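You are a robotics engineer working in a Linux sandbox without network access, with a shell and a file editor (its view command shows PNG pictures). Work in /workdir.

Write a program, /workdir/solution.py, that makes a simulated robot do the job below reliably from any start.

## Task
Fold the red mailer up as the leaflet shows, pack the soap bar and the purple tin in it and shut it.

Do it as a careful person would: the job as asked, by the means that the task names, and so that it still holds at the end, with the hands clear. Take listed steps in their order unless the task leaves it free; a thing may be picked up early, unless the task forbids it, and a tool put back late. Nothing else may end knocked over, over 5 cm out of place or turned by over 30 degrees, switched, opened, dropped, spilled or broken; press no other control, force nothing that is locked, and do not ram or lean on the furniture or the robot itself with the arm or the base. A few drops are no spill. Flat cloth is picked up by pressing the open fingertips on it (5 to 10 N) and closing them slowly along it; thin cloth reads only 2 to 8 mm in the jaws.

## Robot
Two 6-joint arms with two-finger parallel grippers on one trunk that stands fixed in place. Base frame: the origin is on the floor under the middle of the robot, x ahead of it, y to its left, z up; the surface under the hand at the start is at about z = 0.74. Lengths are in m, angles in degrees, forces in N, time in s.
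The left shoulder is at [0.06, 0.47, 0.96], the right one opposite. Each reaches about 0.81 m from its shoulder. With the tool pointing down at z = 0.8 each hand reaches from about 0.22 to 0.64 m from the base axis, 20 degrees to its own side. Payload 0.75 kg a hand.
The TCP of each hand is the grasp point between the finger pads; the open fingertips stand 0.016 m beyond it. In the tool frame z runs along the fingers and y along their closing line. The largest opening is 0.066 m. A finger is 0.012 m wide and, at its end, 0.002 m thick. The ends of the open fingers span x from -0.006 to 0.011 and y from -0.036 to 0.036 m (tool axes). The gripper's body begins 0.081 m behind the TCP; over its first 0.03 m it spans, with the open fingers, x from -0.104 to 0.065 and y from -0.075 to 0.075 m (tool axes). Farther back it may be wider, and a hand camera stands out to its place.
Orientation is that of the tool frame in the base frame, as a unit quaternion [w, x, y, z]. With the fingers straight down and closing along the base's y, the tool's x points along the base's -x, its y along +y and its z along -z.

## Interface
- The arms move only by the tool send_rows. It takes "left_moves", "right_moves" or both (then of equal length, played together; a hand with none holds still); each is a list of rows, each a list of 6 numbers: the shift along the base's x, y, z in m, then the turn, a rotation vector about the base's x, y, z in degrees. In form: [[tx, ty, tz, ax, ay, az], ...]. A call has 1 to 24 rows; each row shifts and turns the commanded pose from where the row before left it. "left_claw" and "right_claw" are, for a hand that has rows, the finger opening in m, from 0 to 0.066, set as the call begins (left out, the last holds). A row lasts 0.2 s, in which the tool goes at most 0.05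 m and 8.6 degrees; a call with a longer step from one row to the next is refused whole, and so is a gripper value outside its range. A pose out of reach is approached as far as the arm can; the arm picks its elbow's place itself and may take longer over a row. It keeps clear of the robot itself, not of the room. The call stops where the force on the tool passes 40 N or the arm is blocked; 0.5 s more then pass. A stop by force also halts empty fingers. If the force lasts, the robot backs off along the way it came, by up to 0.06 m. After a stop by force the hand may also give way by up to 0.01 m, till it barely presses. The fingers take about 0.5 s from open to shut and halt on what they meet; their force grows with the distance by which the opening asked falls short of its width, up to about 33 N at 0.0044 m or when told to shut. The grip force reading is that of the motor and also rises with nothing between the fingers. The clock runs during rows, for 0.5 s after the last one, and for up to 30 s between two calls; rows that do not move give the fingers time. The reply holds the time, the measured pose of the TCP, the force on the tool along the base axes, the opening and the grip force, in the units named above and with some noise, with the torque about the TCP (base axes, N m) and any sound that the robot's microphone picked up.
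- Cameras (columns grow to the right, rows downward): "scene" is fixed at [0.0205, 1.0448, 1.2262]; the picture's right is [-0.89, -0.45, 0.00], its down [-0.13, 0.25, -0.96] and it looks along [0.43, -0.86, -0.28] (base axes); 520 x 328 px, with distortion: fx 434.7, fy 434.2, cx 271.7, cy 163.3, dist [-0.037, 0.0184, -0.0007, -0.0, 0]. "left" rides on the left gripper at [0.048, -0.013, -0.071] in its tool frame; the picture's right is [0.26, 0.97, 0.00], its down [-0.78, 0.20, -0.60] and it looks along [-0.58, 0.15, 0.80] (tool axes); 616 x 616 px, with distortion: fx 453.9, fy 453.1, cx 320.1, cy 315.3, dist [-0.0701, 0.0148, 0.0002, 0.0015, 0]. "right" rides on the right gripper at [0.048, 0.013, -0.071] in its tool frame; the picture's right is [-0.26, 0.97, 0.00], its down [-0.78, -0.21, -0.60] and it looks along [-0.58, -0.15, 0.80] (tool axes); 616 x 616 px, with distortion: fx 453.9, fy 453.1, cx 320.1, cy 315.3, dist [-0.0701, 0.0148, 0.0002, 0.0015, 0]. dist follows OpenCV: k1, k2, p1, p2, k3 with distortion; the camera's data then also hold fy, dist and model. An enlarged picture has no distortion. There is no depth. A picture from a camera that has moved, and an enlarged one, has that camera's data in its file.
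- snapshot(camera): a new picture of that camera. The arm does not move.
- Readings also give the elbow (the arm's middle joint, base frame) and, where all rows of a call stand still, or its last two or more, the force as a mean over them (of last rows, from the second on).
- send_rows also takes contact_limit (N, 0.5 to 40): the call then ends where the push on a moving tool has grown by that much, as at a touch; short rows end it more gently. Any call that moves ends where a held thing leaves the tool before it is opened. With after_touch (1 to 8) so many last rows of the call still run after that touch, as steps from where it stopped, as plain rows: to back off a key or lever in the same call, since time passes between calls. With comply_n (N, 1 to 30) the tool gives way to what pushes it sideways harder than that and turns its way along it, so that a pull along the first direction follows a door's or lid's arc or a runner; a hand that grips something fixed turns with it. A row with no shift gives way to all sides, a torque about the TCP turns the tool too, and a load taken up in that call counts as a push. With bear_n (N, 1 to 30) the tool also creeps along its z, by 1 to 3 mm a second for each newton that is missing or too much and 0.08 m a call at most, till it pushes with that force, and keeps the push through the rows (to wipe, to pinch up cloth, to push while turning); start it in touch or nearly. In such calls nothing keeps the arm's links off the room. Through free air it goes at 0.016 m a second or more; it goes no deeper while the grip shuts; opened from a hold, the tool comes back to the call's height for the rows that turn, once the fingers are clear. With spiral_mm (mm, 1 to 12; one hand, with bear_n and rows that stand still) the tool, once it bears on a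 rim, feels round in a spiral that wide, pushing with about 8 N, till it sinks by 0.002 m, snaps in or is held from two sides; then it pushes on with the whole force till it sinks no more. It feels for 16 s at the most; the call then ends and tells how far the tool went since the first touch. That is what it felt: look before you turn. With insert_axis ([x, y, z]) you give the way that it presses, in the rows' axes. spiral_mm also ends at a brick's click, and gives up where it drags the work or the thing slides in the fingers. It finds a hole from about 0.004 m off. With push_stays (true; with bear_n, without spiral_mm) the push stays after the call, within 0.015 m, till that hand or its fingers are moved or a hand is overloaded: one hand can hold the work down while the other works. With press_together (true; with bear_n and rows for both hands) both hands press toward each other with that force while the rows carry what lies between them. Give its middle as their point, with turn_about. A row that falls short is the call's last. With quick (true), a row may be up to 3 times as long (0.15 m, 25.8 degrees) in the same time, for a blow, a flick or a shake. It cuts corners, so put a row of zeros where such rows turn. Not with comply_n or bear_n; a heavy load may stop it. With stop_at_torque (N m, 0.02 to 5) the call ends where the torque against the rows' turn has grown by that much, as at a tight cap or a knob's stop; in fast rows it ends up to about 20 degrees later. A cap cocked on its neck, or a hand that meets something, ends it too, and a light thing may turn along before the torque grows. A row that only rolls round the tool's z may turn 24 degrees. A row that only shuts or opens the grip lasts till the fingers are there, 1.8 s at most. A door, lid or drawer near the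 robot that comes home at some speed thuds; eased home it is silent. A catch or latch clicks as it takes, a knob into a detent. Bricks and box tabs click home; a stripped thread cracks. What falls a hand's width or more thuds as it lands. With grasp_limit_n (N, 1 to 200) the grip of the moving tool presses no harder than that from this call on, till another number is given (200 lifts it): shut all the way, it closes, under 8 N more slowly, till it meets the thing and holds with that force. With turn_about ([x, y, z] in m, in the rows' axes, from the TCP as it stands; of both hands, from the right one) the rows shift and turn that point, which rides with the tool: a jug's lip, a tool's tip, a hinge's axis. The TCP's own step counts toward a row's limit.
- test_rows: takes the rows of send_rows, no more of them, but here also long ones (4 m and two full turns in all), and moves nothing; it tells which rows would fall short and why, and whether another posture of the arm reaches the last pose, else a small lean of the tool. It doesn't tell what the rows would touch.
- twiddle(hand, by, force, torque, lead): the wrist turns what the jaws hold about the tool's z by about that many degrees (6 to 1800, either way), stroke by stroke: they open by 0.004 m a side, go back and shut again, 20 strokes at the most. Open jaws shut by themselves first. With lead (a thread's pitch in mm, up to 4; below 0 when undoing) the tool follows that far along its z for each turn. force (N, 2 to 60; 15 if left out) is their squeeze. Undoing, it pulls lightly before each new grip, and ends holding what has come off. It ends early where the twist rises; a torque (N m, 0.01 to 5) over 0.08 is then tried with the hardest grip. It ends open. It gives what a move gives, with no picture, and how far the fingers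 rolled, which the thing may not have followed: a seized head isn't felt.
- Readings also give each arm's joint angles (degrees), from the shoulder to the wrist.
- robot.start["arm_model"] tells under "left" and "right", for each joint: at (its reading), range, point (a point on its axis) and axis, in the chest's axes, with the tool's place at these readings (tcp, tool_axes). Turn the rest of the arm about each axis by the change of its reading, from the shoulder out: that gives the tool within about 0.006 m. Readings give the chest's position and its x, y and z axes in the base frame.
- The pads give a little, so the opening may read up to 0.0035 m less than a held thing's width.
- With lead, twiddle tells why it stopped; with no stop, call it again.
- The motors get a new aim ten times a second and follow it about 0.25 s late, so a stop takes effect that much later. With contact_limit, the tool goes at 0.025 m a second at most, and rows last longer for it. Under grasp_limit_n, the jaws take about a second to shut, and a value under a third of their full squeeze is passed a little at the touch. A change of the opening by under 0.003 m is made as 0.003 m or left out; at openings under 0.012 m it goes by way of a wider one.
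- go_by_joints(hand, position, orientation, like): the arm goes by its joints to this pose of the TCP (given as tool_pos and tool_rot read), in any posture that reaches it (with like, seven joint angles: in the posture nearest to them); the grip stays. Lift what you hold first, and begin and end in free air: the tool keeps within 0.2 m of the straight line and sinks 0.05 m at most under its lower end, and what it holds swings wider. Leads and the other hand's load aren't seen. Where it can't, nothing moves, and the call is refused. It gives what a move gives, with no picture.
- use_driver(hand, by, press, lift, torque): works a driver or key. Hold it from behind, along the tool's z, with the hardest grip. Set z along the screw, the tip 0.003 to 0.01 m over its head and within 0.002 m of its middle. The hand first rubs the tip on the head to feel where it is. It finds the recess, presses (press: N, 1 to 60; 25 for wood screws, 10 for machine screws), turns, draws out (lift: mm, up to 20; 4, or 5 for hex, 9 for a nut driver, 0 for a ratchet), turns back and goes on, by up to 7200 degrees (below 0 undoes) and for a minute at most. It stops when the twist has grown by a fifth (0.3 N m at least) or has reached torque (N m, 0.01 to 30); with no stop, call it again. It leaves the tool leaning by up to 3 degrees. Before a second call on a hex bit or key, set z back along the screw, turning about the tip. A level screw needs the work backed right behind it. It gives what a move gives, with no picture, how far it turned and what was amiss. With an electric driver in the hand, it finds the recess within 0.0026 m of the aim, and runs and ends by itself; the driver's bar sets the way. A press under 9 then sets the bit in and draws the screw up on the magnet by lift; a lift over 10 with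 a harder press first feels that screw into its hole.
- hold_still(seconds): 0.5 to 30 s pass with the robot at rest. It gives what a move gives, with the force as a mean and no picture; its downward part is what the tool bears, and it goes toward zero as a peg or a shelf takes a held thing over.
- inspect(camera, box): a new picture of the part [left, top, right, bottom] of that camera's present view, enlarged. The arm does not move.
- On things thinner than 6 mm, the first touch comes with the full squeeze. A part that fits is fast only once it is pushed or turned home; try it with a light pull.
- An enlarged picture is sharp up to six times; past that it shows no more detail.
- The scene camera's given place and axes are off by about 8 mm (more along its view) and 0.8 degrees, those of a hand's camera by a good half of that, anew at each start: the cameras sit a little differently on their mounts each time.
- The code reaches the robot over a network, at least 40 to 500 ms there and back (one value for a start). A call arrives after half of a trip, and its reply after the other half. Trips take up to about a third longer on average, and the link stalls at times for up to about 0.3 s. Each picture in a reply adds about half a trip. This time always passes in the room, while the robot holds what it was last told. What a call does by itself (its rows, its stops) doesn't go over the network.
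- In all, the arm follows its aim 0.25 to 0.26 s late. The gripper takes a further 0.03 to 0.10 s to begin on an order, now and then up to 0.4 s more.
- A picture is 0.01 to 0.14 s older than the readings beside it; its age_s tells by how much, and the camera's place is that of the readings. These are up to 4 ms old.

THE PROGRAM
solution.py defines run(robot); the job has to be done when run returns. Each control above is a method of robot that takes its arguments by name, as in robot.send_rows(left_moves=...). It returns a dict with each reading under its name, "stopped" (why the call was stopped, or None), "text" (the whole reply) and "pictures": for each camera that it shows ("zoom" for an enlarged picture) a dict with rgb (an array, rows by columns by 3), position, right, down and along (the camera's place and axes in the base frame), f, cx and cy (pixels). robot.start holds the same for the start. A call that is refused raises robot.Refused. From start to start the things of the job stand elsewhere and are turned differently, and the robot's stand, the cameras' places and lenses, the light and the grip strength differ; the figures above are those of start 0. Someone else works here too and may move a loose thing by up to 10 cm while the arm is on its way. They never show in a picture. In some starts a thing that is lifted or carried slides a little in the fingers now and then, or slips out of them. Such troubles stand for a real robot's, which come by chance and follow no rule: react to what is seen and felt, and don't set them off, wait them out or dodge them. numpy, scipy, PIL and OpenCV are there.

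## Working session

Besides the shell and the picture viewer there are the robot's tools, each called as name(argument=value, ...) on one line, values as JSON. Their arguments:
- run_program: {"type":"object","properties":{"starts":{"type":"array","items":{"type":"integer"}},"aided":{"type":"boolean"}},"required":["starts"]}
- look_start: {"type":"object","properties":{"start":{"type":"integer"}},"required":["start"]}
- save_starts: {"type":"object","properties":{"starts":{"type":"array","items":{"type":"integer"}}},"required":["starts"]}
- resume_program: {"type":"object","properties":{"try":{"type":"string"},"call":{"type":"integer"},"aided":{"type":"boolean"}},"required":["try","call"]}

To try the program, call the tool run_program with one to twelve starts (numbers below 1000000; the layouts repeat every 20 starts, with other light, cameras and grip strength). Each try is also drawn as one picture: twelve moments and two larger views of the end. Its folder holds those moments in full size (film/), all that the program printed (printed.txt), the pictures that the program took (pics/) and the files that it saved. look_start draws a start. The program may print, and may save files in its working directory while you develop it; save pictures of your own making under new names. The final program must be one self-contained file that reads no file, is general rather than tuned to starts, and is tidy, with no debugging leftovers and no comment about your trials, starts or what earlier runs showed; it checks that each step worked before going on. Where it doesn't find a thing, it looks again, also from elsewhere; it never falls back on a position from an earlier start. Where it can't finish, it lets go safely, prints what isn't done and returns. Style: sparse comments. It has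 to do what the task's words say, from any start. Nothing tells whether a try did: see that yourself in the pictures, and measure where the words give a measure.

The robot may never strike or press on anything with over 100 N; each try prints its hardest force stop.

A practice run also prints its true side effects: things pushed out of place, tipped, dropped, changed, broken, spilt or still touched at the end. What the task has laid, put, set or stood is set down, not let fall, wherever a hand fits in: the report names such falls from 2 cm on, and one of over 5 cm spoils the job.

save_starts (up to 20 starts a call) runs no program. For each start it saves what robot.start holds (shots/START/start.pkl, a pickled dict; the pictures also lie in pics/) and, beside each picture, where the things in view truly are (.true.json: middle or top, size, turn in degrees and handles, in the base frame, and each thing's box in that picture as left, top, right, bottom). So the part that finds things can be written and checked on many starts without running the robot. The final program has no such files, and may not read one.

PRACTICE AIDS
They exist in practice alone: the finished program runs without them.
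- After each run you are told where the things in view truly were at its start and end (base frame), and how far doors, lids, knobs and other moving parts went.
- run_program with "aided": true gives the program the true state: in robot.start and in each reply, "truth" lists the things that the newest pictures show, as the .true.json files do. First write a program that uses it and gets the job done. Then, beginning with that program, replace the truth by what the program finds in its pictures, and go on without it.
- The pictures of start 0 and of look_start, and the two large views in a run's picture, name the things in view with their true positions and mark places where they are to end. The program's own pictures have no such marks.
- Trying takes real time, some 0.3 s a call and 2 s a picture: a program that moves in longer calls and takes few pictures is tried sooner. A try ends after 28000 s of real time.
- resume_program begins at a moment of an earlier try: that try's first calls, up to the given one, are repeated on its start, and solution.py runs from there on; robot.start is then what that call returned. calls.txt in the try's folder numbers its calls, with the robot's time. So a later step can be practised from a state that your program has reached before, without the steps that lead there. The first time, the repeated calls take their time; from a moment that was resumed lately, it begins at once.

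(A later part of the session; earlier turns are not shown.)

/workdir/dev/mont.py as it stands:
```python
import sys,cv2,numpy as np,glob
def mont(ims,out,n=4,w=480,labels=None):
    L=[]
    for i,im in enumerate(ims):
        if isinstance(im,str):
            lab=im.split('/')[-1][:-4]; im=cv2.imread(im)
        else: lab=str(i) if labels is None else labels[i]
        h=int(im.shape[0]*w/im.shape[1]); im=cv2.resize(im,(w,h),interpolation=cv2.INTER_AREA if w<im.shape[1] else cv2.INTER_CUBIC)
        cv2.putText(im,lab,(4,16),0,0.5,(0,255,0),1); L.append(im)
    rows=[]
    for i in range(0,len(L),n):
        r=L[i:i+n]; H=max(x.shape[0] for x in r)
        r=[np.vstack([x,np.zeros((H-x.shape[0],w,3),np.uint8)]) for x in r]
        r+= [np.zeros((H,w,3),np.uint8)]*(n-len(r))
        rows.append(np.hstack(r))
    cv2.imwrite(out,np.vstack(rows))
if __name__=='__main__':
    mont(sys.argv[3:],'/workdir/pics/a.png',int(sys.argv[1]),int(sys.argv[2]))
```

```bash
cd /workdir; cat dev/box.py dev/job.py dev/x1.py dev/dbg.py dev/rec.py dev/mk.sh dev/last.sh
```

```text
# Mailer, in mm on the flat blank: u toward the lid, v to the left, origin in the middle of the floor.
BOARD = 3.0
HINGES = {'front': ('floor', (-54, 0), (0, 1, 0)), 'back': ('floor', (54, 0), (0, -1, 0)),
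          'lid': ('back', (109, 0), (0, -1, 0)), 'tuck': ('lid', (213.5, 0), (0, -1, 0))}
for _side, _s in (('left ', 1), ('right ', -1)):
    for _name, _parent, _v in (('front ear', 'front', 84.8), ('back ear', 'back', 84.8), ('outer', 'floor', 88.3),
                               ('top', _side + 'outer', 143.4), ('inner', _side + 'top', 150), ('wing', 'lid', 76.9)):
        HINGES[_side + _name] = (_parent, (0, _s * _v), (_s, 0, 0))


def hinge_turn(name, deg):
    _, (u, v), axis = HINGES[name]
    return about(np.array([u, v, BOARD / 2]) / 1000, axis, deg)


class Mailer:
    def __init__(self, place):
        self.place = place
        self.angle = dict.fromkeys(HINGES, 0.0)

    def frame(self, panel='floor', angles=None):
        if panel == 'floor':
            return self.place
        return self.frame(HINGES[panel][0], angles) @ hinge_turn(panel, (angles or {}).get(panel, self.angle[panel]))

    def at(self, u, v, w, panel='floor', angles=None):
        return apply(self.frame(panel, angles), np.array([u, v, w]) / 1000)

    def way(self, u, v, w):
        return self.place[:3, :3] @ np.array([u, v, w], float)

    def tool(self, toward, tilt, look):
        return self.place[:3, :3] @ aim(leaning(toward, tilt), heading(look))


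OPEN = 0.066
UP = np.array([0.0, 0.0, 1.0])


def finger(R, way, opening=OPEN):
    """Place along the closing line of the finger that lies toward `way`."""
    return np.sign(R[:, 1] @ way) * opening / 2


def heel(R):
    """How far a fingertip's lowest corner lies under its middle."""
    return 0.0065 * abs(R[2, 0]) + 0.002 * abs(R[2, 1])


def turned(keys, t):
    """Orientation at `t` between the (t, R) pairs of `keys`."""
    s = np.interp(t, [k[0] for k in keys], np.arange(len(keys)))
    i = min(int(s), len(keys) - 2)
    return blend(pose(keys[i][1]), pose(keys[i + 1][1]), s - i)[:3, :3]


class Job:
    def __init__(self, robot):
        self.robot = robot
        self.arms = Arms(robot)
        self.left, self.right = self.arms.hands
        self.box = Mailer(flat_pose(0.37, 0, 0, 0.74))

    def go(self, paths, **how):
        self.arms.move(paths, free=True, **how)
        self.arms.settle(list(paths))

    def travel(self, paths, **how):
        self.arms.move(paths, free=True, **dict(dict(speed=0.22), **how))

    def other(self, hand):
        return self.right if hand is self.left else self.left

    def parked(self, hand):
        return pose(aim(leaning(-hand.sign * 90, 10), heading(-hand.sign * 90)), (0.34, hand.sign * 0.26, 0.93))

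    def park(self, *hands, **how):
        self.travel({h: self.parked(h) for h in hands or self.arms.hands}, **how)

    def bear(self, hand, goal, push, y=0.0, rounds=1):
        """Go to `goal` pushing, then take the place where the fingertip stopped as the goal."""
        self.arms.move({hand: goal}, push={hand: push}, speed=0.04, rest=1)
        for _ in range(rounds):
            way = unit(push)
            self.arms.move({hand: shifted(hand.goal, way * (hand.miss(y) @ way))}, speed=0.04, rest=1)

    def hold(self, hand, u, v, R, force=12):
        spot = at_tip(R, self.box.at(u, v, BOARD) + UP * heel(R))
        self.travel({hand: shifted(spot, UP * 0.012 - R[:, 2] * 0.08)}, grip={hand: 0})
        self.go({hand: shifted(spot, UP * 0.008)})
        self.bear(hand, spot, -UP * force)

    def let_go(self, hand):
        up = shifted(hand.goal, UP * 0.012)
        self.arms.move({hand: up}, push={hand: (0, 0, 0)}, speed=0.05)
        self.travel({hand: shifted(up, -up[:3, 2] * 0.08)})

    def prise(self, hand, edge, keys, opening, stay, slant=0.0):
        """Take a flat flap up by friction on its cut edge; edge(a) gives the edge and the way it faces at angle a."""
        arms = self.arms
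        point, out = edge(0)
        R = keys[0][1]
        y = finger(R, out, opening)
        start = at_tip(R, point + (out - slant) * 0.006 + UP * (heel(R) - BOARD / 2000), y)
        self.travel({hand: shifted(start, UP * 0.06)}, grip={hand: opening})
        self.go({hand: shifted(start, UP * 0.007)})
        note(self, 'over')
        self.bear(hand, start, -UP * 4, y)
        show(self, 'down', [hand])
        arms.move({hand: shifted(hand.goal, (slant - out) * 0.006)}, push={hand: (slant - out) * 7 - UP * 3}, speed=0.03, rest=1)
        show(self, 'in', [hand])
        tip = hand.tip(y)
        first = 0
        for last in np.linspace(0, keys[-1][0], 4)[1:]:
            path = [at_tip(turned(keys, a), tip + edge(a)[0] - point, y) for a in np.linspace(first, last, 5)[1:]]
            arms.move({hand: path}, push={hand: (slant * (1 - last / keys[-1][0]) - edge(last)[1]) * 7}, speed=0.05)
            first = last
            note(self, 'at %d' % last, last == keys[-1][0], **{k: v * last for k, v in self.expect.items()})
        arms.wait(stay)
        state(self)
        arms.move({hand: shifted(hand.goal, edge(last)[1] * 0.008)}, push={hand: (0, 0, 0)}, speed=0.05)
        self.travel({hand: shifted(hand.goal, UP * 0.03 - hand.goal[:3, 2] * 0.03)})
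        note(self, 'off', **{k: v * last * .45 for k, v in self.expect.items()})

    def edge(self, panel, u, v, out, angles):
        def place(a):
            T = self.box.frame(panel, angles(a))
            return apply(T, np.array([u, v, BOARD / 2]) / 1000), T[:3, :3] @ (out[0], out[1], 0)
        return place

    def look(self):
        state(self, take=True)

    def start_side(self, hand):
        s, side, box = hand.sign, hand.side + ' ', self.box
        self.hold(self.other(hand), 0, s * 115, box.tool(s * 90, 35, 0))
        edge = self.edge(side + 'inner', 0, s * 202.5, (0, s), lambda a: {side + 'top': a / 2, side + 'inner': a / 2})
        R = box.tool(-s * 90, 33, 0)
        self.expect = {side[0] + 'T': .5, side[0] + 'I': .5}
        self.prise(hand, edge, [(0, R), (75, R)], 0, 2)
        self.let_go(self.other(hand))

    def start_front(self):
        box = self.box
        self.hold(self.left, 25, -10, box.tool(-110, 40, -20))
        edge = self.edge('front', -108.5, -35, (-1, 0), lambda a: {'front': a})
        R = box.tool(55, 14, 90)
        self.expect = {'F': 1}
        self.prise(self.right, edge, [(0, R), (55, box.tool(90, 25, 90))], OPEN, 2)
        self.let_go(self.left)

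    def start_back(self):
        box = self.box
        self.hold(self.left, -22, 0, box.tool(-90, 35, 180))
        edge = self.edge('back', 106.8, -93, (1, 0), lambda a: {'back': a})
        self.expect = {'B': 1}
        R = box.tool(90, 5, -90)
        axis = box.way(0, -1, 0)
        self.prise(self.right, edge, [(0, rot(axis, -6) @ R), (30, rot(axis, 12) @ R), (90, rot(axis, 42) @ R)], OPEN, 8, box.way(0, 0.45, 0))
        self.let_go(self.left)


def run(robot):
    global JOB
    JOB = job = Job(robot); L, R = job.arms.hands
    L.offset[:] = [0.4, 0.4, 0.1, -0.9, -0.9, 0.8]; R.offset[:] = [0.8, -0.4, 1.3, -1.1, -3.2, 2.2]
    for h in (L, R): h.goal = h.pose()
    job.box.place = flat_pose(0.3629, 0.002, -7.263, 0.74)
    job.travel({h: pose(aim((0, 0, -1), heading(-h.sign * 45)), (0.3, h.sign * 0.33, 1.0)) for h in (L, R)}, speed=.15)
    job.park(); note(job, 'parked')
    for h in (R, L):
        job.start_side(h); job.park(); job.look()
    job.start_front(); job.park(); job.look()
    job.start_back(); job.park(); job.look(); note(job, 'end', True)


import pickle, os
np.set_printoptions(suppress=True, linewidth=200, precision=1)
LOGF = open('log.txt', 'w')
def log(*a):
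    print('%d:' % REC.n, *a, file=LOGF, flush=True)
TRUE = {'front wall': 'front', 'back wall': 'back', 'lid': 'lid', 'tuck flap': 'tuck'}
SHORT = {'front': 'F', 'back': 'B', 'lid': 'lid', 'tuck': 'tuck'}
for s_, c_ in (('left ', 'l'), ('right ', 'r')):
    for a_, b_, d_ in (('front ear', 'front ear', 'Fe'), ('back ear', 'back ear', 'Be'), ('outer wall', 'outer', 'O'), ('wall top', 'top', 'T'), ('inner wall', 'inner', 'I'), ('lid wing', 'wing', 'W')):
        TRUE[s_ + a_] = s_ + b_; SHORT[s_ + b_] = c_ + d_
def truth(reply):
    T = {t['name']: t for t in reply['truth']}
    ang = {TRUE[n[11:]]: t['now'] for n, t in T.items() if n[11:] in TRUE}
    if 'red mailer' not in T: return None, ang, None, T
    m = T['red mailer']
    P, Q = [(0, 0)], [m['centre'][:2]]
    for n, p in (('front wall', (-54, 0)), ('back wall', (54, 0)), ('left outer wall', (0, 88.3)), ('right outer wall', (0, -88.3))):
        if 'red mailer ' + n in T: P.append(p); Q.append(T['red mailer ' + n]['pivot'][:2])
    P, Q = np.array(P) / 1000, np.array(Q); p, q = P - P.mean(0), Q - Q.mean(0)
    yaw = m['yaw'] + 90
    if len(P) > 3: yaw = yaw + np.clip(wrap(np.degrees(np.arctan2((p[:, 0] * q[:, 1] - p[:, 1] * q[:, 0]).sum(), (p * q).sum())) - yaw), -.45, .45)
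    c = Q.mean(0) - rot((0, 0, 1), yaw)[:2, :2] @ P.mean(0)
    return flat_pose(c[0], c[1], yaw, 0.74), ang, m, T
def sv(a, n=1):
    return '(' + ' '.join('%.*f' % (n, x) for x in a) + ')'
def show(job, tag, hands=None):
    s = str(tag); arms = job.arms; B = job.box.place
    for h in hands or [h for h in arms.hands if h.tip()[2] < 0.9]:
        p = apply(inv(B), h.tip()); g = apply(inv(B), apply(h.goal, TIP))
        s += ' | %s %s e%s F%s w%.1f' % (h.side[0], sv(p * 1000, 0), sv((p - g) * 1000, 0), sv(h.force, 0), h.width * 1000)
    r = arms.reply
    extra = [l for l in r['text'].split('\n') if not any(l.startswith(k) for k in ('time', 'left_', 'right_', 'chest', 'left joints', 'right joints', 'stops so far'))]
    log(s, extra or '', r['stopped'] or '')
def state(job, cams=('scene',), take=False):
    A = {}; B = m = None
    for c in cams:
        b, ang, mm, T = truth(job.robot.snapshot(camera=c)); A.update(ang)
        if b is not None and B is None: B, m = b, mm
    s = ''
    if B is not None:
        d = inv(job.box.place) @ B
        s = 'box %s %.1f moved %s %.1f tilt %d' % (sv(m['centre'], 3), yaw_of(B), sv(d[:2, 3] * 1000, 0), yaw_of(d), m['tilt'])
        if take: job.box.place = B
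    if take: job.box.angle.update(A)
    log('     ', s, ' '.join('%s=%.0f' % (v, A[k]) for k, v in SHORT.items() if k in A and abs(A[k]) > 1.5), '?' + ','.join(v for k, v in SHORT.items() if k not in A))
    return B, A
def zoom(job, p=(0, 0, 50), r=0.17):
    p = job.box.at(*p)
    v = View(job.robot.start['pictures']['scene'])
    c = v.project(np.array(p)); d = r * v.K[0, 0] / np.linalg.norm(v.T[:3, 3] - p)
    box = [max(0, c[0] - d), max(0, c[1] - d * .7), min(519, c[0] + d), min(327, c[1] + d * .7)]
    return job.robot.inspect(camera='scene', box=[int(x) for x in box])
DRY = False
def note(job, tag, pic=False, **expect):
    """dev: log the state; in a dry run, check clearances with the expected angles"""
    if DRY: return job.arms.check(tag, expect, pic)
    show(job, tag); state(job)
    if pic: zoom(job)


class Recorder:
    def __init__(self, robot):
        import shutil
        self.robot, self.Refused, self.n, self.upto = robot, robot.Refused, 0, 0
        self.start = robot.start
        if 'arm_model' not in robot.start or robot.start['time'] > 0.5:
            folder, upto = open('/workdir/dev/resume.txt').read().split()
            self.upto = int(upto); self.tape = open('/workdir/runs/%s/tape.pkl' % folder, 'rb')
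            self.start = pickle.load(self.tape)
        self.out = open('tape.pkl', 'wb'); pickle.dump(self.start, self.out)
    def __getattr__(self, name):
        def call(**k):
            if name == 'test_rows': return self.robot.test_rows(**k)
            self.n += 1
            if self.n <= self.upto:
                was, r = pickle.load(self.tape)
                assert was == name, (self.n, was, name)
                if self.n == self.upto: log('---- resumed at', self.n)
            else:
                r = dict(getattr(self.robot, name)(**k))
            pickle.dump((name, r), self.out); self.out.flush()
            return r
        return call
_run = run
def run(robot):
    global REC
    REC = Recorder(robot)
    _run(REC)
#!/bin/bash
cd /workdir; cat dev/base.py dev/cam.py dev/hand.py dev/box.py dev/dbg.py "$@" dev/rec.py > solution.py; python3 -m py_compile solution.py
#!/bin/bash
cd /workdir; R=$(ls -d runs/* | tail -1); echo $R; date +%T; cat $R/log.txt | cut -c1-220; grep -A12 Traceback $R/printed.txt | tail -8
ls $R/pics/*zoom.png >/dev/null 2>&1 && python3 dev/mont.py ${1:-3} ${2:-520} $R/pics/*zoom.png
```

```bash
cd /workdir; cat dev/geom.py dev/dry.py; cat dev/t2.py dev/t3.py; ls runs; ls start0 start0/pics
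```

```text
# offline geometry: hands, arms, box; clearance and drawing
import sys, pickle, numpy as np, cv2
from scipy.spatial import ConvexHull
exec(open('/workdir/dev/base.py').read()); exec(open('/workdir/dev/cam.py').read()); exec(open('/workdir/dev/hand.py').read())
np.set_printoptions(suppress=True, linewidth=200, precision=1)
START = pickle.load(open('/workdir/shots/1/start.pkl', 'rb'))
CH = {s: Chain(START, s) for s in SIDES}
def boxpts(x, y, z): return np.array([(a, b, c) for a in x for b in y for c in z], float)
def cyl(p, q, r, n=8):
    p, q = np.array(p, float), np.array(q, float); d = unit(q - p); a = unit(np.cross(d, [0.3, 0.5, 0.8])); b = np.cross(d, a)
    ring = np.array([np.cos(t) * a + np.sin(t) * b for t in np.arange(n) * 2 * np.pi / n]) * r
    return np.vstack([p + ring, q + ring])
def gripper(w):
    h = w * 500
    P = {}
    for s in (1, -1):
        P['f%+d' % s] = np.vstack([boxpts((-4, 9), (s * h, s * (h + 2.5)), (16.5,)), boxpts((-19, 23), (s * (h + 4), s * (h + 23)), (-30,)), boxpts((-25, 28), (s * (h + 6), s * (h + 27)), (-52, -72))])
    P['rail'] = boxpts((-37, 33), (-75, 75), (-72, -100))
    P['motor'] = cyl((0, 0, -97), (0, 0, -175), 33)
    P['block'] = np.vstack([boxpts((-60, -110), (-22, 22), (-90, -137)), boxpts((-30,), (-15, 15), (-100, -120))])
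    P['cam'] = boxpts((33, 65), (-28, 28), (-68, -95))
    return {k: v / 1000 for k, v in P.items()}
def hand_parts(T, w, side=None, q=None):
    P = {k: apply(T, v) for k, v in gripper(w).items()}
    if side:
        q, miss = CH[side].solve(T, q if q is not None else seed(side, T))
        _, pts, ax = CH[side].frames(q)
        P['wrist'] = cyl(pts[4] - ax[4] * .035, pts[4] + ax[4] * .035, .035)
        P['fore'] = cyl(pts[3] - (pts[4] - pts[3]) * 1.3, pts[4], .033)
        P['upper'] = cyl(pts[1], pts[2], .035)
        return P, q, miss
    return P
def seed(side, T):
    c = CH[side]; w = T[:3, 3] - .205 * T[:3, 2]
    best = None
    for q6 in (-90, 0, 90):
        q = np.array([-np.degrees(np.arctan2(w[1] - c.point[0][1], w[0] - c.point[0][0])), 30, 70, 0, 70, q6])
        q, m = c.solve(T, q)
        sc = m * 1000 + abs(q[3]) / 90 + abs(q[5]) / 400
        if best is None or sc < best[0]: best = (sc, q)
    return best[1]
HALF = dict(
 floor=[(-54, -88.3), (54, -88.3), (54, 88.3), (-54, 88.3)],
 F=[(-108.5, -84.8), (-54, -84.8), (-54, 84.8), (-108.5, 84.8)], B=[(54, -84.8), (109, -84.8), (109, 84.8), (54, 84.8)],
 lid=[(109, -76.9), (213.5, -76.9), (213.5, 76.9), (109, 76.9)],
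 tuck=[(213.5, -71.5), (241, -71.5), (251, -69), (258, -62), (261, -52), (261, 52), (258, 62), (251, 69), (241, 71.5), (213.5, 71.5)],
 Fe=[(-106.8, 84.8), (-105, 110), (-91, 135), (-60, 135), (-56, 131), (-56, 84.8)], Be=[(106.8, 84.8), (105, 110), (91, 135), (60, 135), (56, 131), (56, 84.8)],
 O=[(-54.3, 88.3), (-54.3, 143.4), (54.3, 143.4), (54.3, 88.3)], T=[(-50.5, 143.4), (-50.3, 150), (50.3, 150), (50.5, 143.4)],
 I=[(-50.3, 150), (-48, 202.5), (48, 202.5), (50.3, 150)], t1=[(19, 202.5), (21, 205.5), (36, 205.5), (38, 202.5)], t2=[(-19, 202.5), (-21, 205.5), (-36, 205.5), (-38, 202.5)],
 W=[(111, 76.9), (114, 88), (122, 100), (137, 112), (154, 122), (190, 122), (205, 76.9)])
def panel_frames(a):
    g = lambda k: a.get(k, 0)
    def H(p, ax, d): return about(np.array([p[0], p[1], 1.5]) / 1000, ax, d)
    T = {'floor': np.eye(4), 'F': H((-54, 0), (0, 1, 0), g('F')), 'B': H((54, 0), (0, -1, 0), g('B'))}
    T['lid'] = T['B'] @ H((109, 0), (0, -1, 0), g('lid')); T['tuck'] = T['lid'] @ H((213.5, 0), (0, -1, 0), g('tuck'))
    for c, s in (('l', 1), ('r', -1)):
        for k, par, v in (('Fe', 'F', 84.8), ('Be', 'B', 84.8), ('O', 'floor', 88.3), ('T', c + 'O', 143.4), ('I', c + 'T', 150), ('W', 'lid', 76.9)):
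            T[c + k] = T[par] @ H((0, s * v), (s, 0, 0), g(c + k))
        T[c + 't1'] = T[c + 't2'] = T[c + 'I']
    return T
def box_parts(B, a):
    P = {}
    for k, T in panel_frames(a).items():
        o = np.array(HALF[k] if k in HALF else HALF[k[1:]], float)
        if k not in HALF and k[0] == 'r': o = o * (1, -1)
        P[k] = apply(B @ T, np.vstack([np.c_[o, np.full(len(o), z)] for z in (0, 3)]) / 1000)
    return P
def cdist(A, B, it=40):
    """distance of two convex hulls (Frank-Wolfe on the difference); negative: rough depth"""
    d = A.mean(0) - B.mean(0)
    from scipy.optimize import nnls
    D = (A[:, None] - B[None]).reshape(-1, 3)
    try: eq = ConvexHull(D).equations
    except Exception: eq = ConvexHull(D, qhull_options='QJ').equations
    m = eq[:, 3].max()
    if m <= 0: return m
    x, _ = nnls(np.vstack([D.T, np.ones(len(D)) * 10]), [0, 0, 0, 10])
    return np.linalg.norm(D.T @ x)
def clear(P, Q, skip=lambda a, b: False, far=.04):
    best = (far, '', '')
    for a, A in P.items():
        for b, Bq in Q.items():
            if skip(a, b): continue
            lo = np.maximum(A.min(0) - Bq.max(0), Bq.min(0) - A.max(0)).max()
            if lo > max(best[0], 0): continue
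            d = cdist(A, Bq)
            if d < best[0]: best = (d, a, b)
    return best
def draw(groups, eye, at, size=(600, 450), f=None, label=''):
    eye, at = np.array(eye, float), np.array(at, float); z = unit(at - eye); x = unit(np.cross(z, (0, 0, 1)) if abs(z[2]) < .999 else np.array([0, -1., 0])); y = np.cross(z, x)
    f = f or size[0] * np.linalg.norm(at - eye) / .55
    img = np.full((size[1], size[0], 3), (200, 170, 140), np.uint8); Z = np.zeros((size[1], size[0]))
    gx, gy = np.meshgrid(np.arange(size[0]), np.arange(size[1]))
    for parts, col in groups:
        for V in parts.values():
            h = ConvexHull(V); C = (V - eye) @ np.array([x, y, z]).T; px = C[:, :2] / C[:, 2:] * f + np.array(size) / 2
            for s, e in zip(h.simplices, h.equations):
                if e[:3] @ eye + e[3] < 0 or C[s, 2].min() < .02: continue
                lo = np.clip(px[s].min(0).astype(int), 0, size); hi = np.clip(px[s].max(0).astype(int) + 2, 0, size)
                if (hi <= lo).any(): continue
                m = np.zeros((hi[1] - lo[1], hi[0] - lo[0]), np.uint8); cv2.fillConvexPoly(m, np.round((px[s] - lo) * 16).astype(np.int32), 1, shift=4)
                n = np.array([x, y, z]) @ e[:3]; d = n @ C[s[0]]
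                sl = (slice(lo[1], hi[1]), slice(lo[0], hi[0]))
                iz = np.clip((n[0] * (gx[sl] - size[0] / 2) / f + n[1] * (gy[sl] - size[1] / 2) / f + n[2]) / d, 1 / C[s, 2].max(), 1 / C[s, 2].min())
                k = (m > 0) & (iz > Z[sl]); Z[sl][k] = iz[k]
                img[sl][k] = np.array(col) * (.55 + .45 * e[:3] @ unit([-.3, -.5, .8]))
    cv2.putText(img, label, (5, 18), 0, .5, (0, 0, 0), 1)
    return img
def scene(B, a, hands, label='', views=((-.6, -.5, .45), (0, -1, .02)), at=None, size=(600, 450), span=.55):
    G = [(box_parts(B, a), (70, 80, 240))]
    for s, (T, w) in hands.items(): G.append((hand_parts(T, w, s)[0], (90, 160, 90) if s == 'left' else (170, 110, 90)))
    at = apply(B, (0, 0, .07)) if at is None else at
    return [draw(G, at + B[:3, :3] @ unit(v) * 1.5, at, size, size[0] * 1.5 / span, label) for v in views]
def save(imgs, n=2, path='/workdir/pics/a.png'):
    imgs = list(imgs) + [imgs[0] * 0] * (-len(imgs) % n)
    cv2.imwrite(path, np.vstack([np.hstack(imgs[i:i + n]) for i in range(0, len(imgs), n)]))
def report(B, a, hands):
    P = {s: hand_parts(T, w, s) for s, (T, w) in hands.items()}; bp = box_parts(B, a); out = ''
    fm = lambda c: '%.0f %s-%s' % (c[0] * 1000, c[1], c[2])
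    for s, (p, q, miss) in P.items():
        out += '%s q%s miss%.0f table %.0f box %s | ' % (s[0], np.round(q).astype(int), miss * 1000, min(v[:, 2].min() for k, v in p.items() if k[0:2] not in ('f+', 'f-')) * 1000 - 740, fm(clear(p, bp)))
    if len(P) == 2: out += 'hands ' + fm(clear(P['left'][0], P['right'][0]))
    return out
# dry run: python3 dev/dry.py files... ; checks reach and clearances between notes
import sys, os, types
exec(open('/workdir/dev/geom.py').read())
os.chdir('/tmp')
for f in ['dev/box.py', 'dev/dbg.py'] + [a for a in sys.argv[1:] if a.endswith('.py')]: exec(open('/workdir/' + f).read())
ONLY = [a for a in sys.argv[1:] if not a.endswith('.py')]
DRY = True; IMG = []
LONG = {v: k for k, v in SHORT.items()}
def log(*a): pass
def state(*a, **k): pass
def zoom(*a, **k): pass
def show(*a, **k): pass
class Arms:
    def __init__(self, robot):
        self.robot = robot
        self.left, self.right = (Hand(robot.start, s) for s in SIDES); self.hands = (self.left, self.right); self.trace = []; self.was = {}; self.reply = {}
    def move(self, paths, speed=0.15, grip=None, push=None, rest=0, free=False, **k):
        paths = {h: [h.goal] + (p if isinstance(p, list) else [p]) for h, p in paths.items()}
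        for h, w in (grip or {}).items(): h.opening = h.width = w
        marks = {h: np.cumsum([0] + [max(np.linalg.norm(gap(a, b)[:3]) / .015, np.degrees(np.linalg.norm(gap(a, b)[3:])) / 6, 1e-6) for a, b in zip(p, p[1:])]) for h, p in paths.items()}
        n = int(np.ceil(max([m[-1] for m in marks.values()] + [1])))
        for t in np.arange(1, n + 1) / n:
            for h, p in paths.items():
                s = np.interp(t * marks[h][-1], marks[h], np.arange(len(p))); i = min(int(s), len(p) - 2)
                h.goal = blend(p[i], p[i + 1], s - i)
                q, h.short = h.chain.solve(h.goal, h.q_goal + h.offset); h.dq = np.abs(q - h.offset - h.q_goal).max(); h.q = h.q_goal = q - h.offset
            self.trace.append({h.side: (h.goal, h.opening, h.q + h.offset, getattr(h, 'short', 0), getattr(h, 'dq', 0), h in paths) for h in self.hands})
        return True
    def settle(self, *a, **k): pass
    def wait(self, *a, **k): pass
    def take(self, *a): pass
    def check(self, tag, expect, pic):
        box = JOB.box; now = {SHORT[k]: v for k, v in box.angle.items()}; now.update(self.was); end = dict(now, **expect)
        tr, self.trace = self.trace, []; self.was.update(expect)
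        for k, v in expect.items(): box.angle[LONG[k]] = v
        if not tr or (ONLY and not any(str(tag).startswith(o) for o in ONLY)): return
        worst = {}
        def low(k, c):
            if k not in worst or c[0] < worst[k][0]: worst[k] = c
        for i, st in enumerate(tr):
            t = (i + 1) / len(tr); a = {k: now[k] + (end[k] - now[k]) * t for k in now}; bp = box_parts(box.place, a); P = {}
            for s, (T, w, q, miss, dq, moved) in st.items():
                P[s] = hand_parts(T, w, s, q)[0]; c = s[0]
                low(c + ' box', clear(P[s], bp, skip=lambda x, y: y == 'floor' and x[:2] in ('f+', 'f-'), far=.03) + ('%.1f' % t,))
                z, k = min((v[:, 2].min() - .74, k) for k, v in P[s].items() if k[:2] not in ('f+', 'f-')); low(c + ' table', (min(z, .03), k, '', '%.1f' % t))
                low(c + ' plat', clear(P[s], {'p': boxpts((-.2, .165), (-.38, .38), (.6, .85))}, far=.03) + ('%.1f' % t,))
                if miss > .001: low(c + ' MISS', (-miss, '', '', '%.1f' % t))
                if abs(q[4]) < 15: low(c + ' q5', (abs(q[4]) / 1000, '', '', '%.1f' % t))
                if dq > 15: low(c + ' dq', (-dq / 1000, '', '', '%.1f' % t))
                m = np.minimum(q - CH[s].range[:, 0], CH[s].range[:, 1] - q); m[2] -= 15
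                if m.min() < 6: low(c + ' lim', (m.min() / 1000, 'q%d' % (m.argmin() + 1), '', '%.1f' % t))
            low('hands', clear(P['left'], P['right'], far=.03) + ('%.1f' % t,))
        print('%-16s' % str(tag), '; '.join('%s %.0f %s-%s@%s' % (k, c[0] * 1000, c[1], c[2], c[3]) for k, c in worst.items() if c[0] < .0299), '| q', *[np.round(st[s][2]).astype(int).tolist() for s in SIDES if st[s][5]])
        if pic: IMG.extend(scene(box.place, end, {s: st[s][:2] for s in SIDES}, str(tag), size=(400, 300), span=.55, views=VIEWS))
VIEWS = ((-.7, -.5, .45), (0, -1, .02), (-1, 0, .02), (0, 0, 1))
robot = types.SimpleNamespace(start=START, hold_still=lambda **k: None)
run(robot)
if IMG: save(IMG, len(VIEWS))
exec(open('dev/base.py').read()+open('dev/cam.py').read())
import pickle,sys
from scipy import ndimage as ndi
from scipy.optimize import least_squares
sys.path.insert(0,'dev'); from mont import mont
half=[(-98,0),(-99,5),(-103,9),(-108.5,10.5),(-108.5,85.5),(-106.8,85.5),(-105,110),(-91,135),(-60,135),(-56,131),(-56,88),(-54.3,88),(-54.3,143.4),(-50.5,143.4),(-48,202.5),
 (-38,202.5),(-36,205.5),(-21,205.5),(-19,202.5),(19,202.5),(21,205.5),(36,205.5),(38,202.5),(48,202.5),(50.5,143.4),(54.3,143.4),(54.3,88),(56,88),(56,131),(60,135),(91,135),(105,110),(106.8,85.5),(109,85.5),(109,77),(111,77),
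 (114,88),(122,100),(137,112),(154,122),(190,122),(205,77),(213.5,77),(213.5,71.5),(241,71.5),(251,69),(258,62),(261,52),(261,0)]
half=np.array(half,float)
def samples(half,step=3):
    P=[];N=[];I=[]
    for s in (1,-1):
        h=half*[1,s]
        for i,(a,b) in enumerate(zip(h[:-1],h[1:])):
            L=np.linalg.norm(b-a)
            if L<5 or (abs(a[0]-b[0])<1 and 53<abs(a[0])<57.5 and L>30): continue
            n=max(1,int(L/step)); t=(np.arange(n)+.5)/n*(L-3)/L+1.5/L
            d=(b-a)/L
            for tt in t: P.append(a+(b-a)*tt); N.append(np.array([-d[1],d[0]])*s); I.append((i,tt,s))
    return np.c_[np.array(P)/1000,np.full(len(P),0.002)],np.c_[N,np.zeros(len(N))],np.array(I)
def feat(rgb):
    f=cv2.GaussianBlur(rgb.astype(np.float32),(0,0),0.7)
    return np.clip(f[...,0]-f[...,1],0,None), (f[...,0]-f[...,1])/(f[...,0]+20), f.max(-1)
def search(v,F,T,P,N,rng):
    p=v.project(P,T); q=v.project(P+N*0.001,T); a=v.project(P+np.cross(N,[0,0,1])*0.001,T)-p
    n=np.c_[a[:,1],-a[:,0]]; n/=np.linalg.norm(n,axis=1)[:,None]; n*=np.sign(((q-p)*n).sum(1))[:,None]
    s=np.arange(-rng-5,rng+5.01,0.5)
    G=p[:,None]+n[:,None]*s[None,:,None]
    f=[ndi.map_coordinates(x,[G[...,1],G[...,0]],order=1,cval=np.nan) for x in F]
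    g=(f[0][:,:-4]-f[0][:,4:])[:,8:-8]
    ins=f[1][:,:-20]; out=f[1][:,20:]; br=f[2][:,20:]
    g=np.nan_to_num(g)*(ins>0.38)*(out<0.2)*(br>75)
    k=g.argmax(1); i=np.arange(len(k)); ok=g[i,k]>15
    kk=np.clip(k,1,g.shape[1]-2); a,b,c=g[i,kk-1],g[i,kk],g[i,kk+1]
    off=s[10:-10][k]+0.5*np.clip(0.5*(a-c)/np.minimum(a-2*b+c,-1e-6),-1,1)
    return ok,p+n*off[:,None],n
def fit(v,B,P,N):
    F=feat(v.rgb); T=inv(B)@v.read
    T0=T.copy()
    for rng in (40,30,20,10,5,3,3):
        ok,m,n=search(v,F,T,P,N,rng)
        def Tx(x): return T0@pose(from_rotvec(x[:3]),x[3:])
        def res(x): return np.r_[((v.project(P[ok],Tx(x))-m[ok])*n[ok]).sum(1),x[:3]/0.05,x[3:]/0.01]
        D=inv(T0)@T
        s=least_squares(res,np.r_[rotvec(D[:3,:3]),D[:3,3]],loss='cauchy',f_scale=max(rng/6,0.7),x_scale=[.01]*3+[.003]*3)
        T=Tx(s.x)
    return T,ok,m,n,np.median(np.abs(s.fun[:-6]))
if __name__=='__main__':
    L=pickle.load(open('runs/004_start1/log.pkl','rb'))
    B=flat_pose(0.3629,0.002,-7.263,0.74)
    P,N,I=samples(half)
    acc=np.zeros((1800,1800,3));W=np.zeros((1800,1800,1))
    for r in L[1:-2]:
        h=list(r['pictures'])[0]
        v=View(r['pictures'][h])
        T,ok,m,n,e=fit(v,B,P,N)
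        v.T=B@T
        tool=v.read@inv(View(L[0]['pictures'][h]).read)@read_pose(L[0],h); true=v.T@inv(v.read)@tool
        print(h[0],ok.sum(),round(e,2),'tcp',np.round((true-tool)[:3,3]*1000,1),'rot',np.round(np.degrees(rotvec(true[:3,:3]@tool[:3,:3].T)),1),'in tool',np.round(tool[:3,:3].T@(true-tool)[:3,3]*1000,1),np.round(np.degrees(rotvec(tool[:3,:3].T@true[:3,:3])),1))
        if ok.sum()>120 and e<0.7:
            im=v.from_above(v.rgb,B,(-0.15,0.3,-0.225,0.225),0.00025,0.002)[:1800,:1800].astype(float)
            fm=v.from_above(cv2.erode((cv2.blur(v.rgb.max(-1),(9,9))>85).astype(np.uint8),np.ones((9,9))),B,(-0.15,0.3,-0.225,0.225),0.00025,0.002)[:1800,:1800,None]
            gx,gy=np.meshgrid(np.arange(1800)*.00025-.15,np.arange(1800)*.00025-.225)
            d=np.sqrt((gx-T[0,3])**2+(gy-T[1,3])**2+T[2,3]**2); w=(fm*((T[2,3]/d**2)**4)[...,None])
            acc+=im*w;W+=w
    acc[1:]+=acc[1:][::-1].copy();W[1:]+=W[1:][::-1].copy()
    im=(acc/np.maximum(W,1e-9)).astype(np.uint8)[900:,100:1700,::-1].copy()
    for u in range(-120,280,10):
        cv2.line(im,((u+125)*4,0),((u+125)*4,900),(90,90,90),1) if u%50==0 else cv2.line(im,((u+125)*4,0),((u+125)*4,8),(0,0,0),1)
    for u in range(0,220,50): cv2.line(im,(0,u*4),(1600,u*4),(90,90,90),1)
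    for a in half: cv2.circle(im,(int((a[0]+125)*4),int(a[1]*4)),2,(255,0,0),-1)
    cv2.imwrite('pics/a.png',im)
src=open('dev/t2.py').read().split("if __name__")[0]
exec(src)
import warnings; warnings.simplefilter('ignore')
L=pickle.load(open(sys.argv[1]+'/log.pkl','rb'))
st=int(sys.argv[1].split('start')[1].strip('/'))%20
tp=np.load('dev/true_poses.npy')[st]
B=flat_pose(tp[0],tp[1],np.degrees(tp[2]),0.74)
P,N,I=samples(half)
np.set_printoptions(suppress=True,linewidth=200)
for side in SIDES:
    ch=Chain(L[0],side); C=inv(read_pose(L[0],side))@View(L[0]['pictures'][side]).read
    D=[]; q=np.array([33,-18,120,0,78,-12.])
    for r in L[1:-2]:
        if side not in r['pictures']: continue
        v=View(r['pictures'][side]); T,ok,m,n,e=fit(v,B,P,N)
        tool=v.read@inv(C); q,err=ch.solve(tool,q)
        J=np.array([((v.project(P[ok],T@pose(from_rotvec(d[:3]),d[3:]))-v.project(P[ok],T))*n[ok]).sum(1)/1e-5 for d in np.eye(6)*1e-5]).T
        cov=np.linalg.inv(J.T@J)*(1.5**2)+np.diag([1e-3]*3+[2e-4]*3)**2
        Wt=np.linalg.cholesky(np.linalg.inv(cov)).T
        F,pts,axes=ch.frames(q)
        masses=[(0.8,(pts[1]+pts[2])/2,1),(0.4,(pts[2]+pts[3])/2,2),(0.4,(pts[3]+pts[4])/2,3),(0.9,pts[4]+0.09*F[:3,2],4)]
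        tau=np.array([sum(np.cross(c-pts[j],[0,0,-9.8*m_])@axes[j] for m_,c,k in masses if k>=j) for j in range(6)])
        D.append((q.copy(),tau,B@T,Wt,tool@inv(F)))
    for name,sd in [('off+cam',[3]*6+[1e-4]*6+[.5]*3+[4]*3+[1e-4]*6+[1e-4]*6),('+sag',[3]*6+[1]*6+[.5]*3+[4]*3+[1e-4]*6+[1e-4]*6),('+base',[3]*6+[1]*6+[.5]*3+[4]*3+[.1,.1,.1,1,1,1]+[1e-4]*6),('+gain',[3]*6+[1]*6+[.5]*3+[4]*3+[1e-4]*6+[1]*6),('+all',[3]*6+[1]*6+[.5]*3+[4]*3+[1,1,1,5,5,5]+[1]*6)]:
        sd=np.array(sd)
        def errs(x):
            o=[]
            for q,tau,T,Wt,fix in D:
                M=pose(from_rotvec(np.radians(x[18:21])),x[21:24]/1000)@fix@ch.frames(q+x[:6]+x[6:12]*tau+x[24:30]*np.radians(q-[45,15,95,0,55,0]))[0]@C@pose(from_rotvec(np.radians(x[12:15])),x[15:18]/1000)
                E=inv(T)@M; o.append((Wt@np.r_[rotvec(E[:3,:3]),E[:3,3]],((M@inv(C))-(T@inv(C)))[:3,3]*1000))
            return o
        s=least_squares(lambda y:np.r_[np.concatenate([e[0] for e in errs(y*sd)]),y],np.zeros(30))
        x=s.x*sd; e=np.array([e[1] for e in errs(x)])
        print(side,name,round(s.cost,1),'tcp rms',e.std(0).round(2),'off',x[:6].round(1),'sag',x[6:12].round(2),'cam',x[12:18].round(1),x[18:].round(1) if name=='+all' else '')
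    print(np.array([d[1] for d in D])[:3].round(2))
002_start1
003_start1
004_start1
005_start1
005_start6
006_start1
007_start1
008_start1
009_start1
010_start1
011_start1
012_start1
013_start1
014_start1
015_start1
016_start1
start0:
pics

start0/pics:
000_left.json
000_left.png
000_right.json
000_right.png
000_scene.json
000_scene.png
```

View /workdir/start0/pics/000_scene.png

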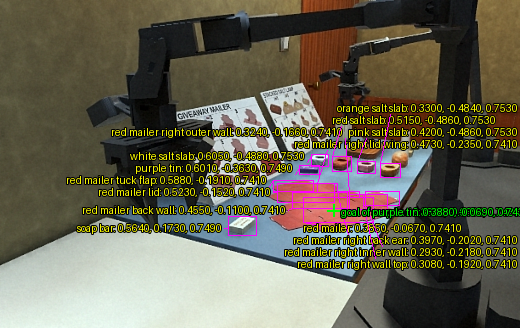

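```bash
cd /workdir; sed -i 's/^    job.start_back(); job.park(); job.look(); note(job, .end., True)/    note(job, "end", True)/' dev/x1.py; cat dev/x1.py; dev/mk.sh dev/job.py dev/x1.py
```

```text
def run(robot):
    global JOB
    JOB = job = Job(robot); L, R = job.arms.hands
    L.offset[:] = [0.4, 0.4, 0.1, -0.9, -0.9, 0.8]; R.offset[:] = [0.8, -0.4, 1.3, -1.1, -3.2, 2.2]
    for h in (L, R): h.goal = h.pose()
    job.box.place = flat_pose(0.3629, 0.002, -7.263, 0.74)
    job.travel({h: pose(aim((0, 0, -1), heading(-h.sign * 45)), (0.3, h.sign * 0.33, 1.0)) for h in (L, R)}, speed=.15)
    job.park(); note(job, 'parked')
    for h in (R, L):
        job.start_side(h); job.park(); job.look()
    job.start_front(); job.park(); job.look()
    note(job, "end", True)
```

run_program(starts=[1], aided=true)

```text
start 1: the program ran to its end; ended at 123 s after 99 calls; force stops 0; side effects: none; picture: runs/017_start1/film.png
truly, at the start (base frame, m): red mailer middle [0.363, 0.002, 0.741], turned -97.0 degrees; soap bar middle [0.655, 0.265, 0.749], turned -63.0 degrees; red mailer inside top [0.367, 0.001, 0.743], turned -97.0 degrees; purple tin middle [0.62, -0.215, 0.749], turned 115.0 degrees; red mailer right outer wall middle [0.348, -0.113, 0.741], turned to -0.0 degrees (shut 90.0, open 0.0); red mailer right wall top middle [0.345, -0.144, 0.741], turned to 0.0 degrees (shut 90.0, open 0.0); red mailer right front ear middle [0.27, -0.096, 0.741], turned to -0.0 degrees (shut 90.0, open 0.0); red mailer right inner wall middle [0.341, -0.174, 0.741], turned to 0.0 degrees (shut 90.0, open 0.0); red mailer right back ear middle [0.429, -0.116, 0.741], turned to 0.0 degrees (shut 90.0, open 0.0); red mailer front wall middle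 [0.282, 0.012, 0.741], turned to 0.0 degrees (shut 90.0, open 0.0); red mailer back wall middle [0.444, -0.008, 0.741], turned to -0.0 degrees (shut 90.0, open 0.0); red mailer right lid wing middle [0.512, -0.115, 0.741], turned to 0.0 degrees (shut 90.0, open 0.0); red mailer lid middle [0.523, -0.018, 0.741], turned to -0.0 degrees (shut 90.0, open 0.0); red mailer left outer wall middle [0.378, 0.117, 0.741], turned to -0.0 degrees (shut 90.0, open 0.0); red mailer left front ear middle [0.297, 0.12, 0.741], turned to -0.0 degrees (shut 90.0, open 0.0); red mailer left back ear middle [0.456, 0.1, 0.741], turned to 0.0 degrees (shut 90.0, open 0.0)
truly, at the end (base frame, m): red mailer middle [0.362, 0.005, 0.742], turned -95.0 degrees; soap bar middle [0.655, 0.265, 0.749], turned -63.0 degrees; red mailer inside top [0.366, 0.004, 0.743], turned -95.0 degrees; purple tin middle [0.62, -0.215, 0.749], turned 115.0 degrees; red mailer left inner wall middle [0.377, 0.181, 0.743], turned to 0.9 degrees (shut 90.0, open 0.0); red mailer right inner wall middle [0.347, -0.172, 0.742], turned to -0.1 degrees (shut 90.0, open 0.0); orange salt slab middle [0.33, -0.384, 0.753], turned -94.0 degrees; red mailer left wall top middle [0.375, 0.151, 0.742], turned to 0.9 degrees (shut 90.0, open 0.0); red mailer right wall top middle [0.35, -0.142, 0.742], turned to 0.2 degrees (shut 90.0, open 0.0); pink salt slab middle [0.42, -0.386, 0.753], turned -94.0 degrees; red mailer left outer wall middle [0.372, 0.12, 0.742], turned to 0.1 degrees (shut 90.0, open 0.0); red mailer left front ear middle [0.292, 0.12, 0.742], turned to 0.0 degrees (shut 90.0, open 0.0); red mailer right outer wall middle [0.352, -0.111, 0.742], turned to 0.0 degrees (shut 90.0, open 0.0); red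 mailer right front ear middle [0.273, -0.097, 0.742], turned to 0.0 degrees (shut 90.0, open 0.0); red mailer right back ear middle [0.433, -0.11, 0.742], turned to 0.1 degrees (shut 90.0, open 0.0); red mailer left back ear middle [0.451, 0.106, 0.742], turned to 0.1 degrees (shut 90.0, open 0.0)
truly, parts that move: red mailer right outer wall turns from 90 (shut) to 0 (open) degrees: -0 at the start, -0 to -0 on the way, 0 at the end; red mailer right wall top turns from 90 (shut) to 0 (open) degrees: 0 at the start, 0 to 0.2 on the way, 0.2 at the end; red mailer right front ear turns from 90 (shut) to 0 (open) degrees: -0 at the start, -0 to -0 on the way, 0 at the end; red mailer right inner wall turns from 90 (shut) to 0 (open) degrees: 0 at the start, -0.1 to 0 on the way, -0.1 at the end; red mailer right back ear turns from 90 (shut) to 0 (open) degrees: 0 at the start, 0 to 0.1 on the way, 0.1 at the end; red mailer front wall turns from 90 (shut) to 0 (open) degrees: 0 at the start, 0 to 6.4 on the way, 0 at the end; red mailer back wall turns from 90 (shut) to 0 (open) degrees: -0 at the start, -0 to -0 on the way, -0 at the end; red mailer right lid wing turns from 90 (shut) to 0 (open) degrees: 0 at the start, 0 to 0 on the way, 0 at the end
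```

```bash
cd /workdir; dev/last.sh 2 640
```

```text
runs/017_start1
17:50:24
2: parked  
3:       box (0.363 0.002 0.741) -7.0 moved (0 0) 0.3 tilt 0  ?F,B,lid,tuck,lW,rW
15: over | l (1 -113 2) e(1 2 -0) F(-4 6 22) w0.0 | r (-0 -209 7) e(-0 -1 -1) F(-0 -0 -2) w0.0  
16:       box (0.363 0.002 0.742) -7.1 moved (0 -0) 0.2 tilt 0  ?tuck,lFe,lBe,lT,lI,lW
18: down | r (-1 -209 -1) e(-1 -1 -0) F(-10 -11 18) w0.0  
19: in | r (2 -205 -1) e(2 -3 0) F(-6 -16 11) w0.0  
20: at 25 | l (1 -114 2) e(1 1 -0) F(-5 8 22) w0.0 | r (0 -196 23) e(-2 4 -0) F(0 -0 -3) w0.0  
21:       box (0.363 0.001 0.742) -7.1 moved (0 -1) 0.2 tilt 0  ?tuck,lFe,lBe,lT,lI,lW
22: at 50 | l (1 -114 2) e(1 1 -0) F(-3 8 22) w0.0 | r (-3 -184 39) e(-5 2 -3) F(1 0 -3) w0.0  
23:       box (0.363 0.001 0.742) -7.1 moved (0 -1) 0.2 tilt 0  ?tuck,lFe,lBe,lT,lI,lW
24: at 75 | l (1 -114 2) e(1 1 -0) F(-4 7 22) w0.0 | r (-2 -168 46) e(-5 -3 -8) F(-0 -1 -2) w0.0  
25:       box (0.363 0.001 0.742) -7.1 moved (0 -1) 0.2 tilt 0  ?tuck,lFe,lT,lI,lW
28:       box (0.363 0.001 0.742) -7.3 moved (1 -1) -0.1 tilt 0  ?tuck,lFe,lT,lI,lW
30: off | l (1 -114 2) e(1 1 -0) F(-3 7 22) w0.0 | r (1 -185 116) e(-1 -2 -1) F(1 1 -3) w0.0  
31:       box (0.363 0.001 0.742) -7.3 moved (1 -1) -0.1 tilt 0  ?tuck,lT,lI,lW
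35:       box (0.362 0.005 0.742) -8.0 moved (-1 3) -0.7 tilt 0  ?F,B,lid,tuck,lW,rW
47: over | l (2 209 8) e(2 0 0) F(-2 0 1) w0.0 | r (0 115 3) e(0 0 0) F(-5 -10 22) w0.0  
48:       box (0.363 0.008 0.742) -8.1 moved (1 2) -0.1 tilt 0  ?tuck,rT,rI,rW
50: down | l (-0 208 -2) e(-0 -0 -0) F(-8 5 14) w0.0  
51: in | l (2 206 -2) e(2 3 -0) F(-5 18 14) w0.0  
52: at 25 | l (-2 192 20) e(-4 -8 -1) F(-0 0 -2) w0.0 | r (0 115 3) e(0 0 0) F(-5 -9 23) w0.0  
53:       box (0.363 0.008 0.742) -8.1 moved (1 2) -0.1 tilt 0  ?tuck,rT,rI,rW
54: at 50 | l (-4 181 35) e(-6 -5 -6) F(0 0 -3) w0.0 | r (1 115 3) e(1 0 0) F(-5 -10 22) w0.0  
55:       box (0.363 0.008 0.742) -8.2 moved (1 3) -0.2 tilt 0  ?tuck,rT,rI,rW
56: at 75 | l (-4 167 42) e(-6 2 -10) F(0 0 -2) w0.0 | r (0 116 3) e(0 1 -0) F(-4 -8 22) w0.0  
57:       box (0.363 0.008 0.742) -8.3 moved (1 3) -0.3 tilt 0  ?tuck,rT,rI,rW
60:       box (0.363 0.008 0.742) -8.3 moved (1 3) -0.3 tilt 0  ?tuck,rT,rI,rW
62: off | l (2 183 113) e(0 -1 -2) F(1 0 -1) w0.0 | r (1 116 3) e(1 1 -0) F(-4 -9 22) w0.0  
63:       box (0.363 0.008 0.742) -8.2 moved (1 3) -0.2 tilt 0  ?tuck,rT,rI,rW
67:       box (0.361 0.004 0.742) -8.0 moved (-0 -2) 0.0 tilt 0  ?F,B,lid,tuck,lW,rW
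77: over | l (26 -8 1) e(1 2 -0) F(-6 9 24) w0.0 | r (-81 -35 13) e(1 -0 -1) F(-1 -1 -2) w65.8  
78:       box (0.361 0.003 0.741) -7.6 moved (0 -0) 0.4 tilt 0  ?tuck,lI,rI,rW
80: down | r (-82 -34 6) e(-0 1 0) F(-1 -3 12) w65.5  
81: in | r (-73 -35 6) e(2 -0 0) F(-10 -4 6) w66.1  
82: at 18 | l (29 -8 1) e(4 2 0) F(-0 1 19) w0.0 | r (-68 -40 11) e(2 -5 -11) F(-4 4 -4) w66.1  
83:       box (0.366 0.002 0.741) -5.5 moved (4 -1) 2.5 tilt 0 F=6 ?tuck,lI,rI,rW
84: at 36 | l (30 -8 1) e(5 2 -0) F(-2 4 19) w0.0 | r (-51 -42 27) e(11 -7 -9) F(2 3 -2) w65.8  
85:       box (0.367 0.001 0.741) -4.9 moved (6 -2) 3.1 tilt 0  ?tuck,lI,lW,rW
86: at 55 | l (30 -8 1) e(5 2 -0) F(-2 5 21) w0.0 | r (-43 -44 34) e(7 -9 -13) F(2 3 -2) w65.8  
87:       box (0.367 0.001 0.741) -4.9 moved (6 -2) 3.1 tilt 0  ?tuck,lI,lW,rW
90:       box (0.367 0.001 0.741) -4.9 moved (6 -2) 3.1 tilt 0  ?tuck,lI,lW,rW
92: off | l (30 -8 1) e(5 2 -0) F(-1 4 22) w0.0 | r (-54 -48 107) e(0 -1 -3) F(3 4 -2) w65.8  
93:       box (0.367 0.001 0.741) -4.9 moved (6 -2) 3.1 tilt 0  ?tuck,lI,rI,rW
97:       box (0.362 0.005 0.742) -5.0 moved (1 1) 3.0 tilt 0  ?F,B,lid,tuck,lW,rW
97: end  
98:       box (0.362 0.005 0.742) -5.0 moved (0 0) 0.0 tilt 0  ?F,B,lid,tuck,lW,rW
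```

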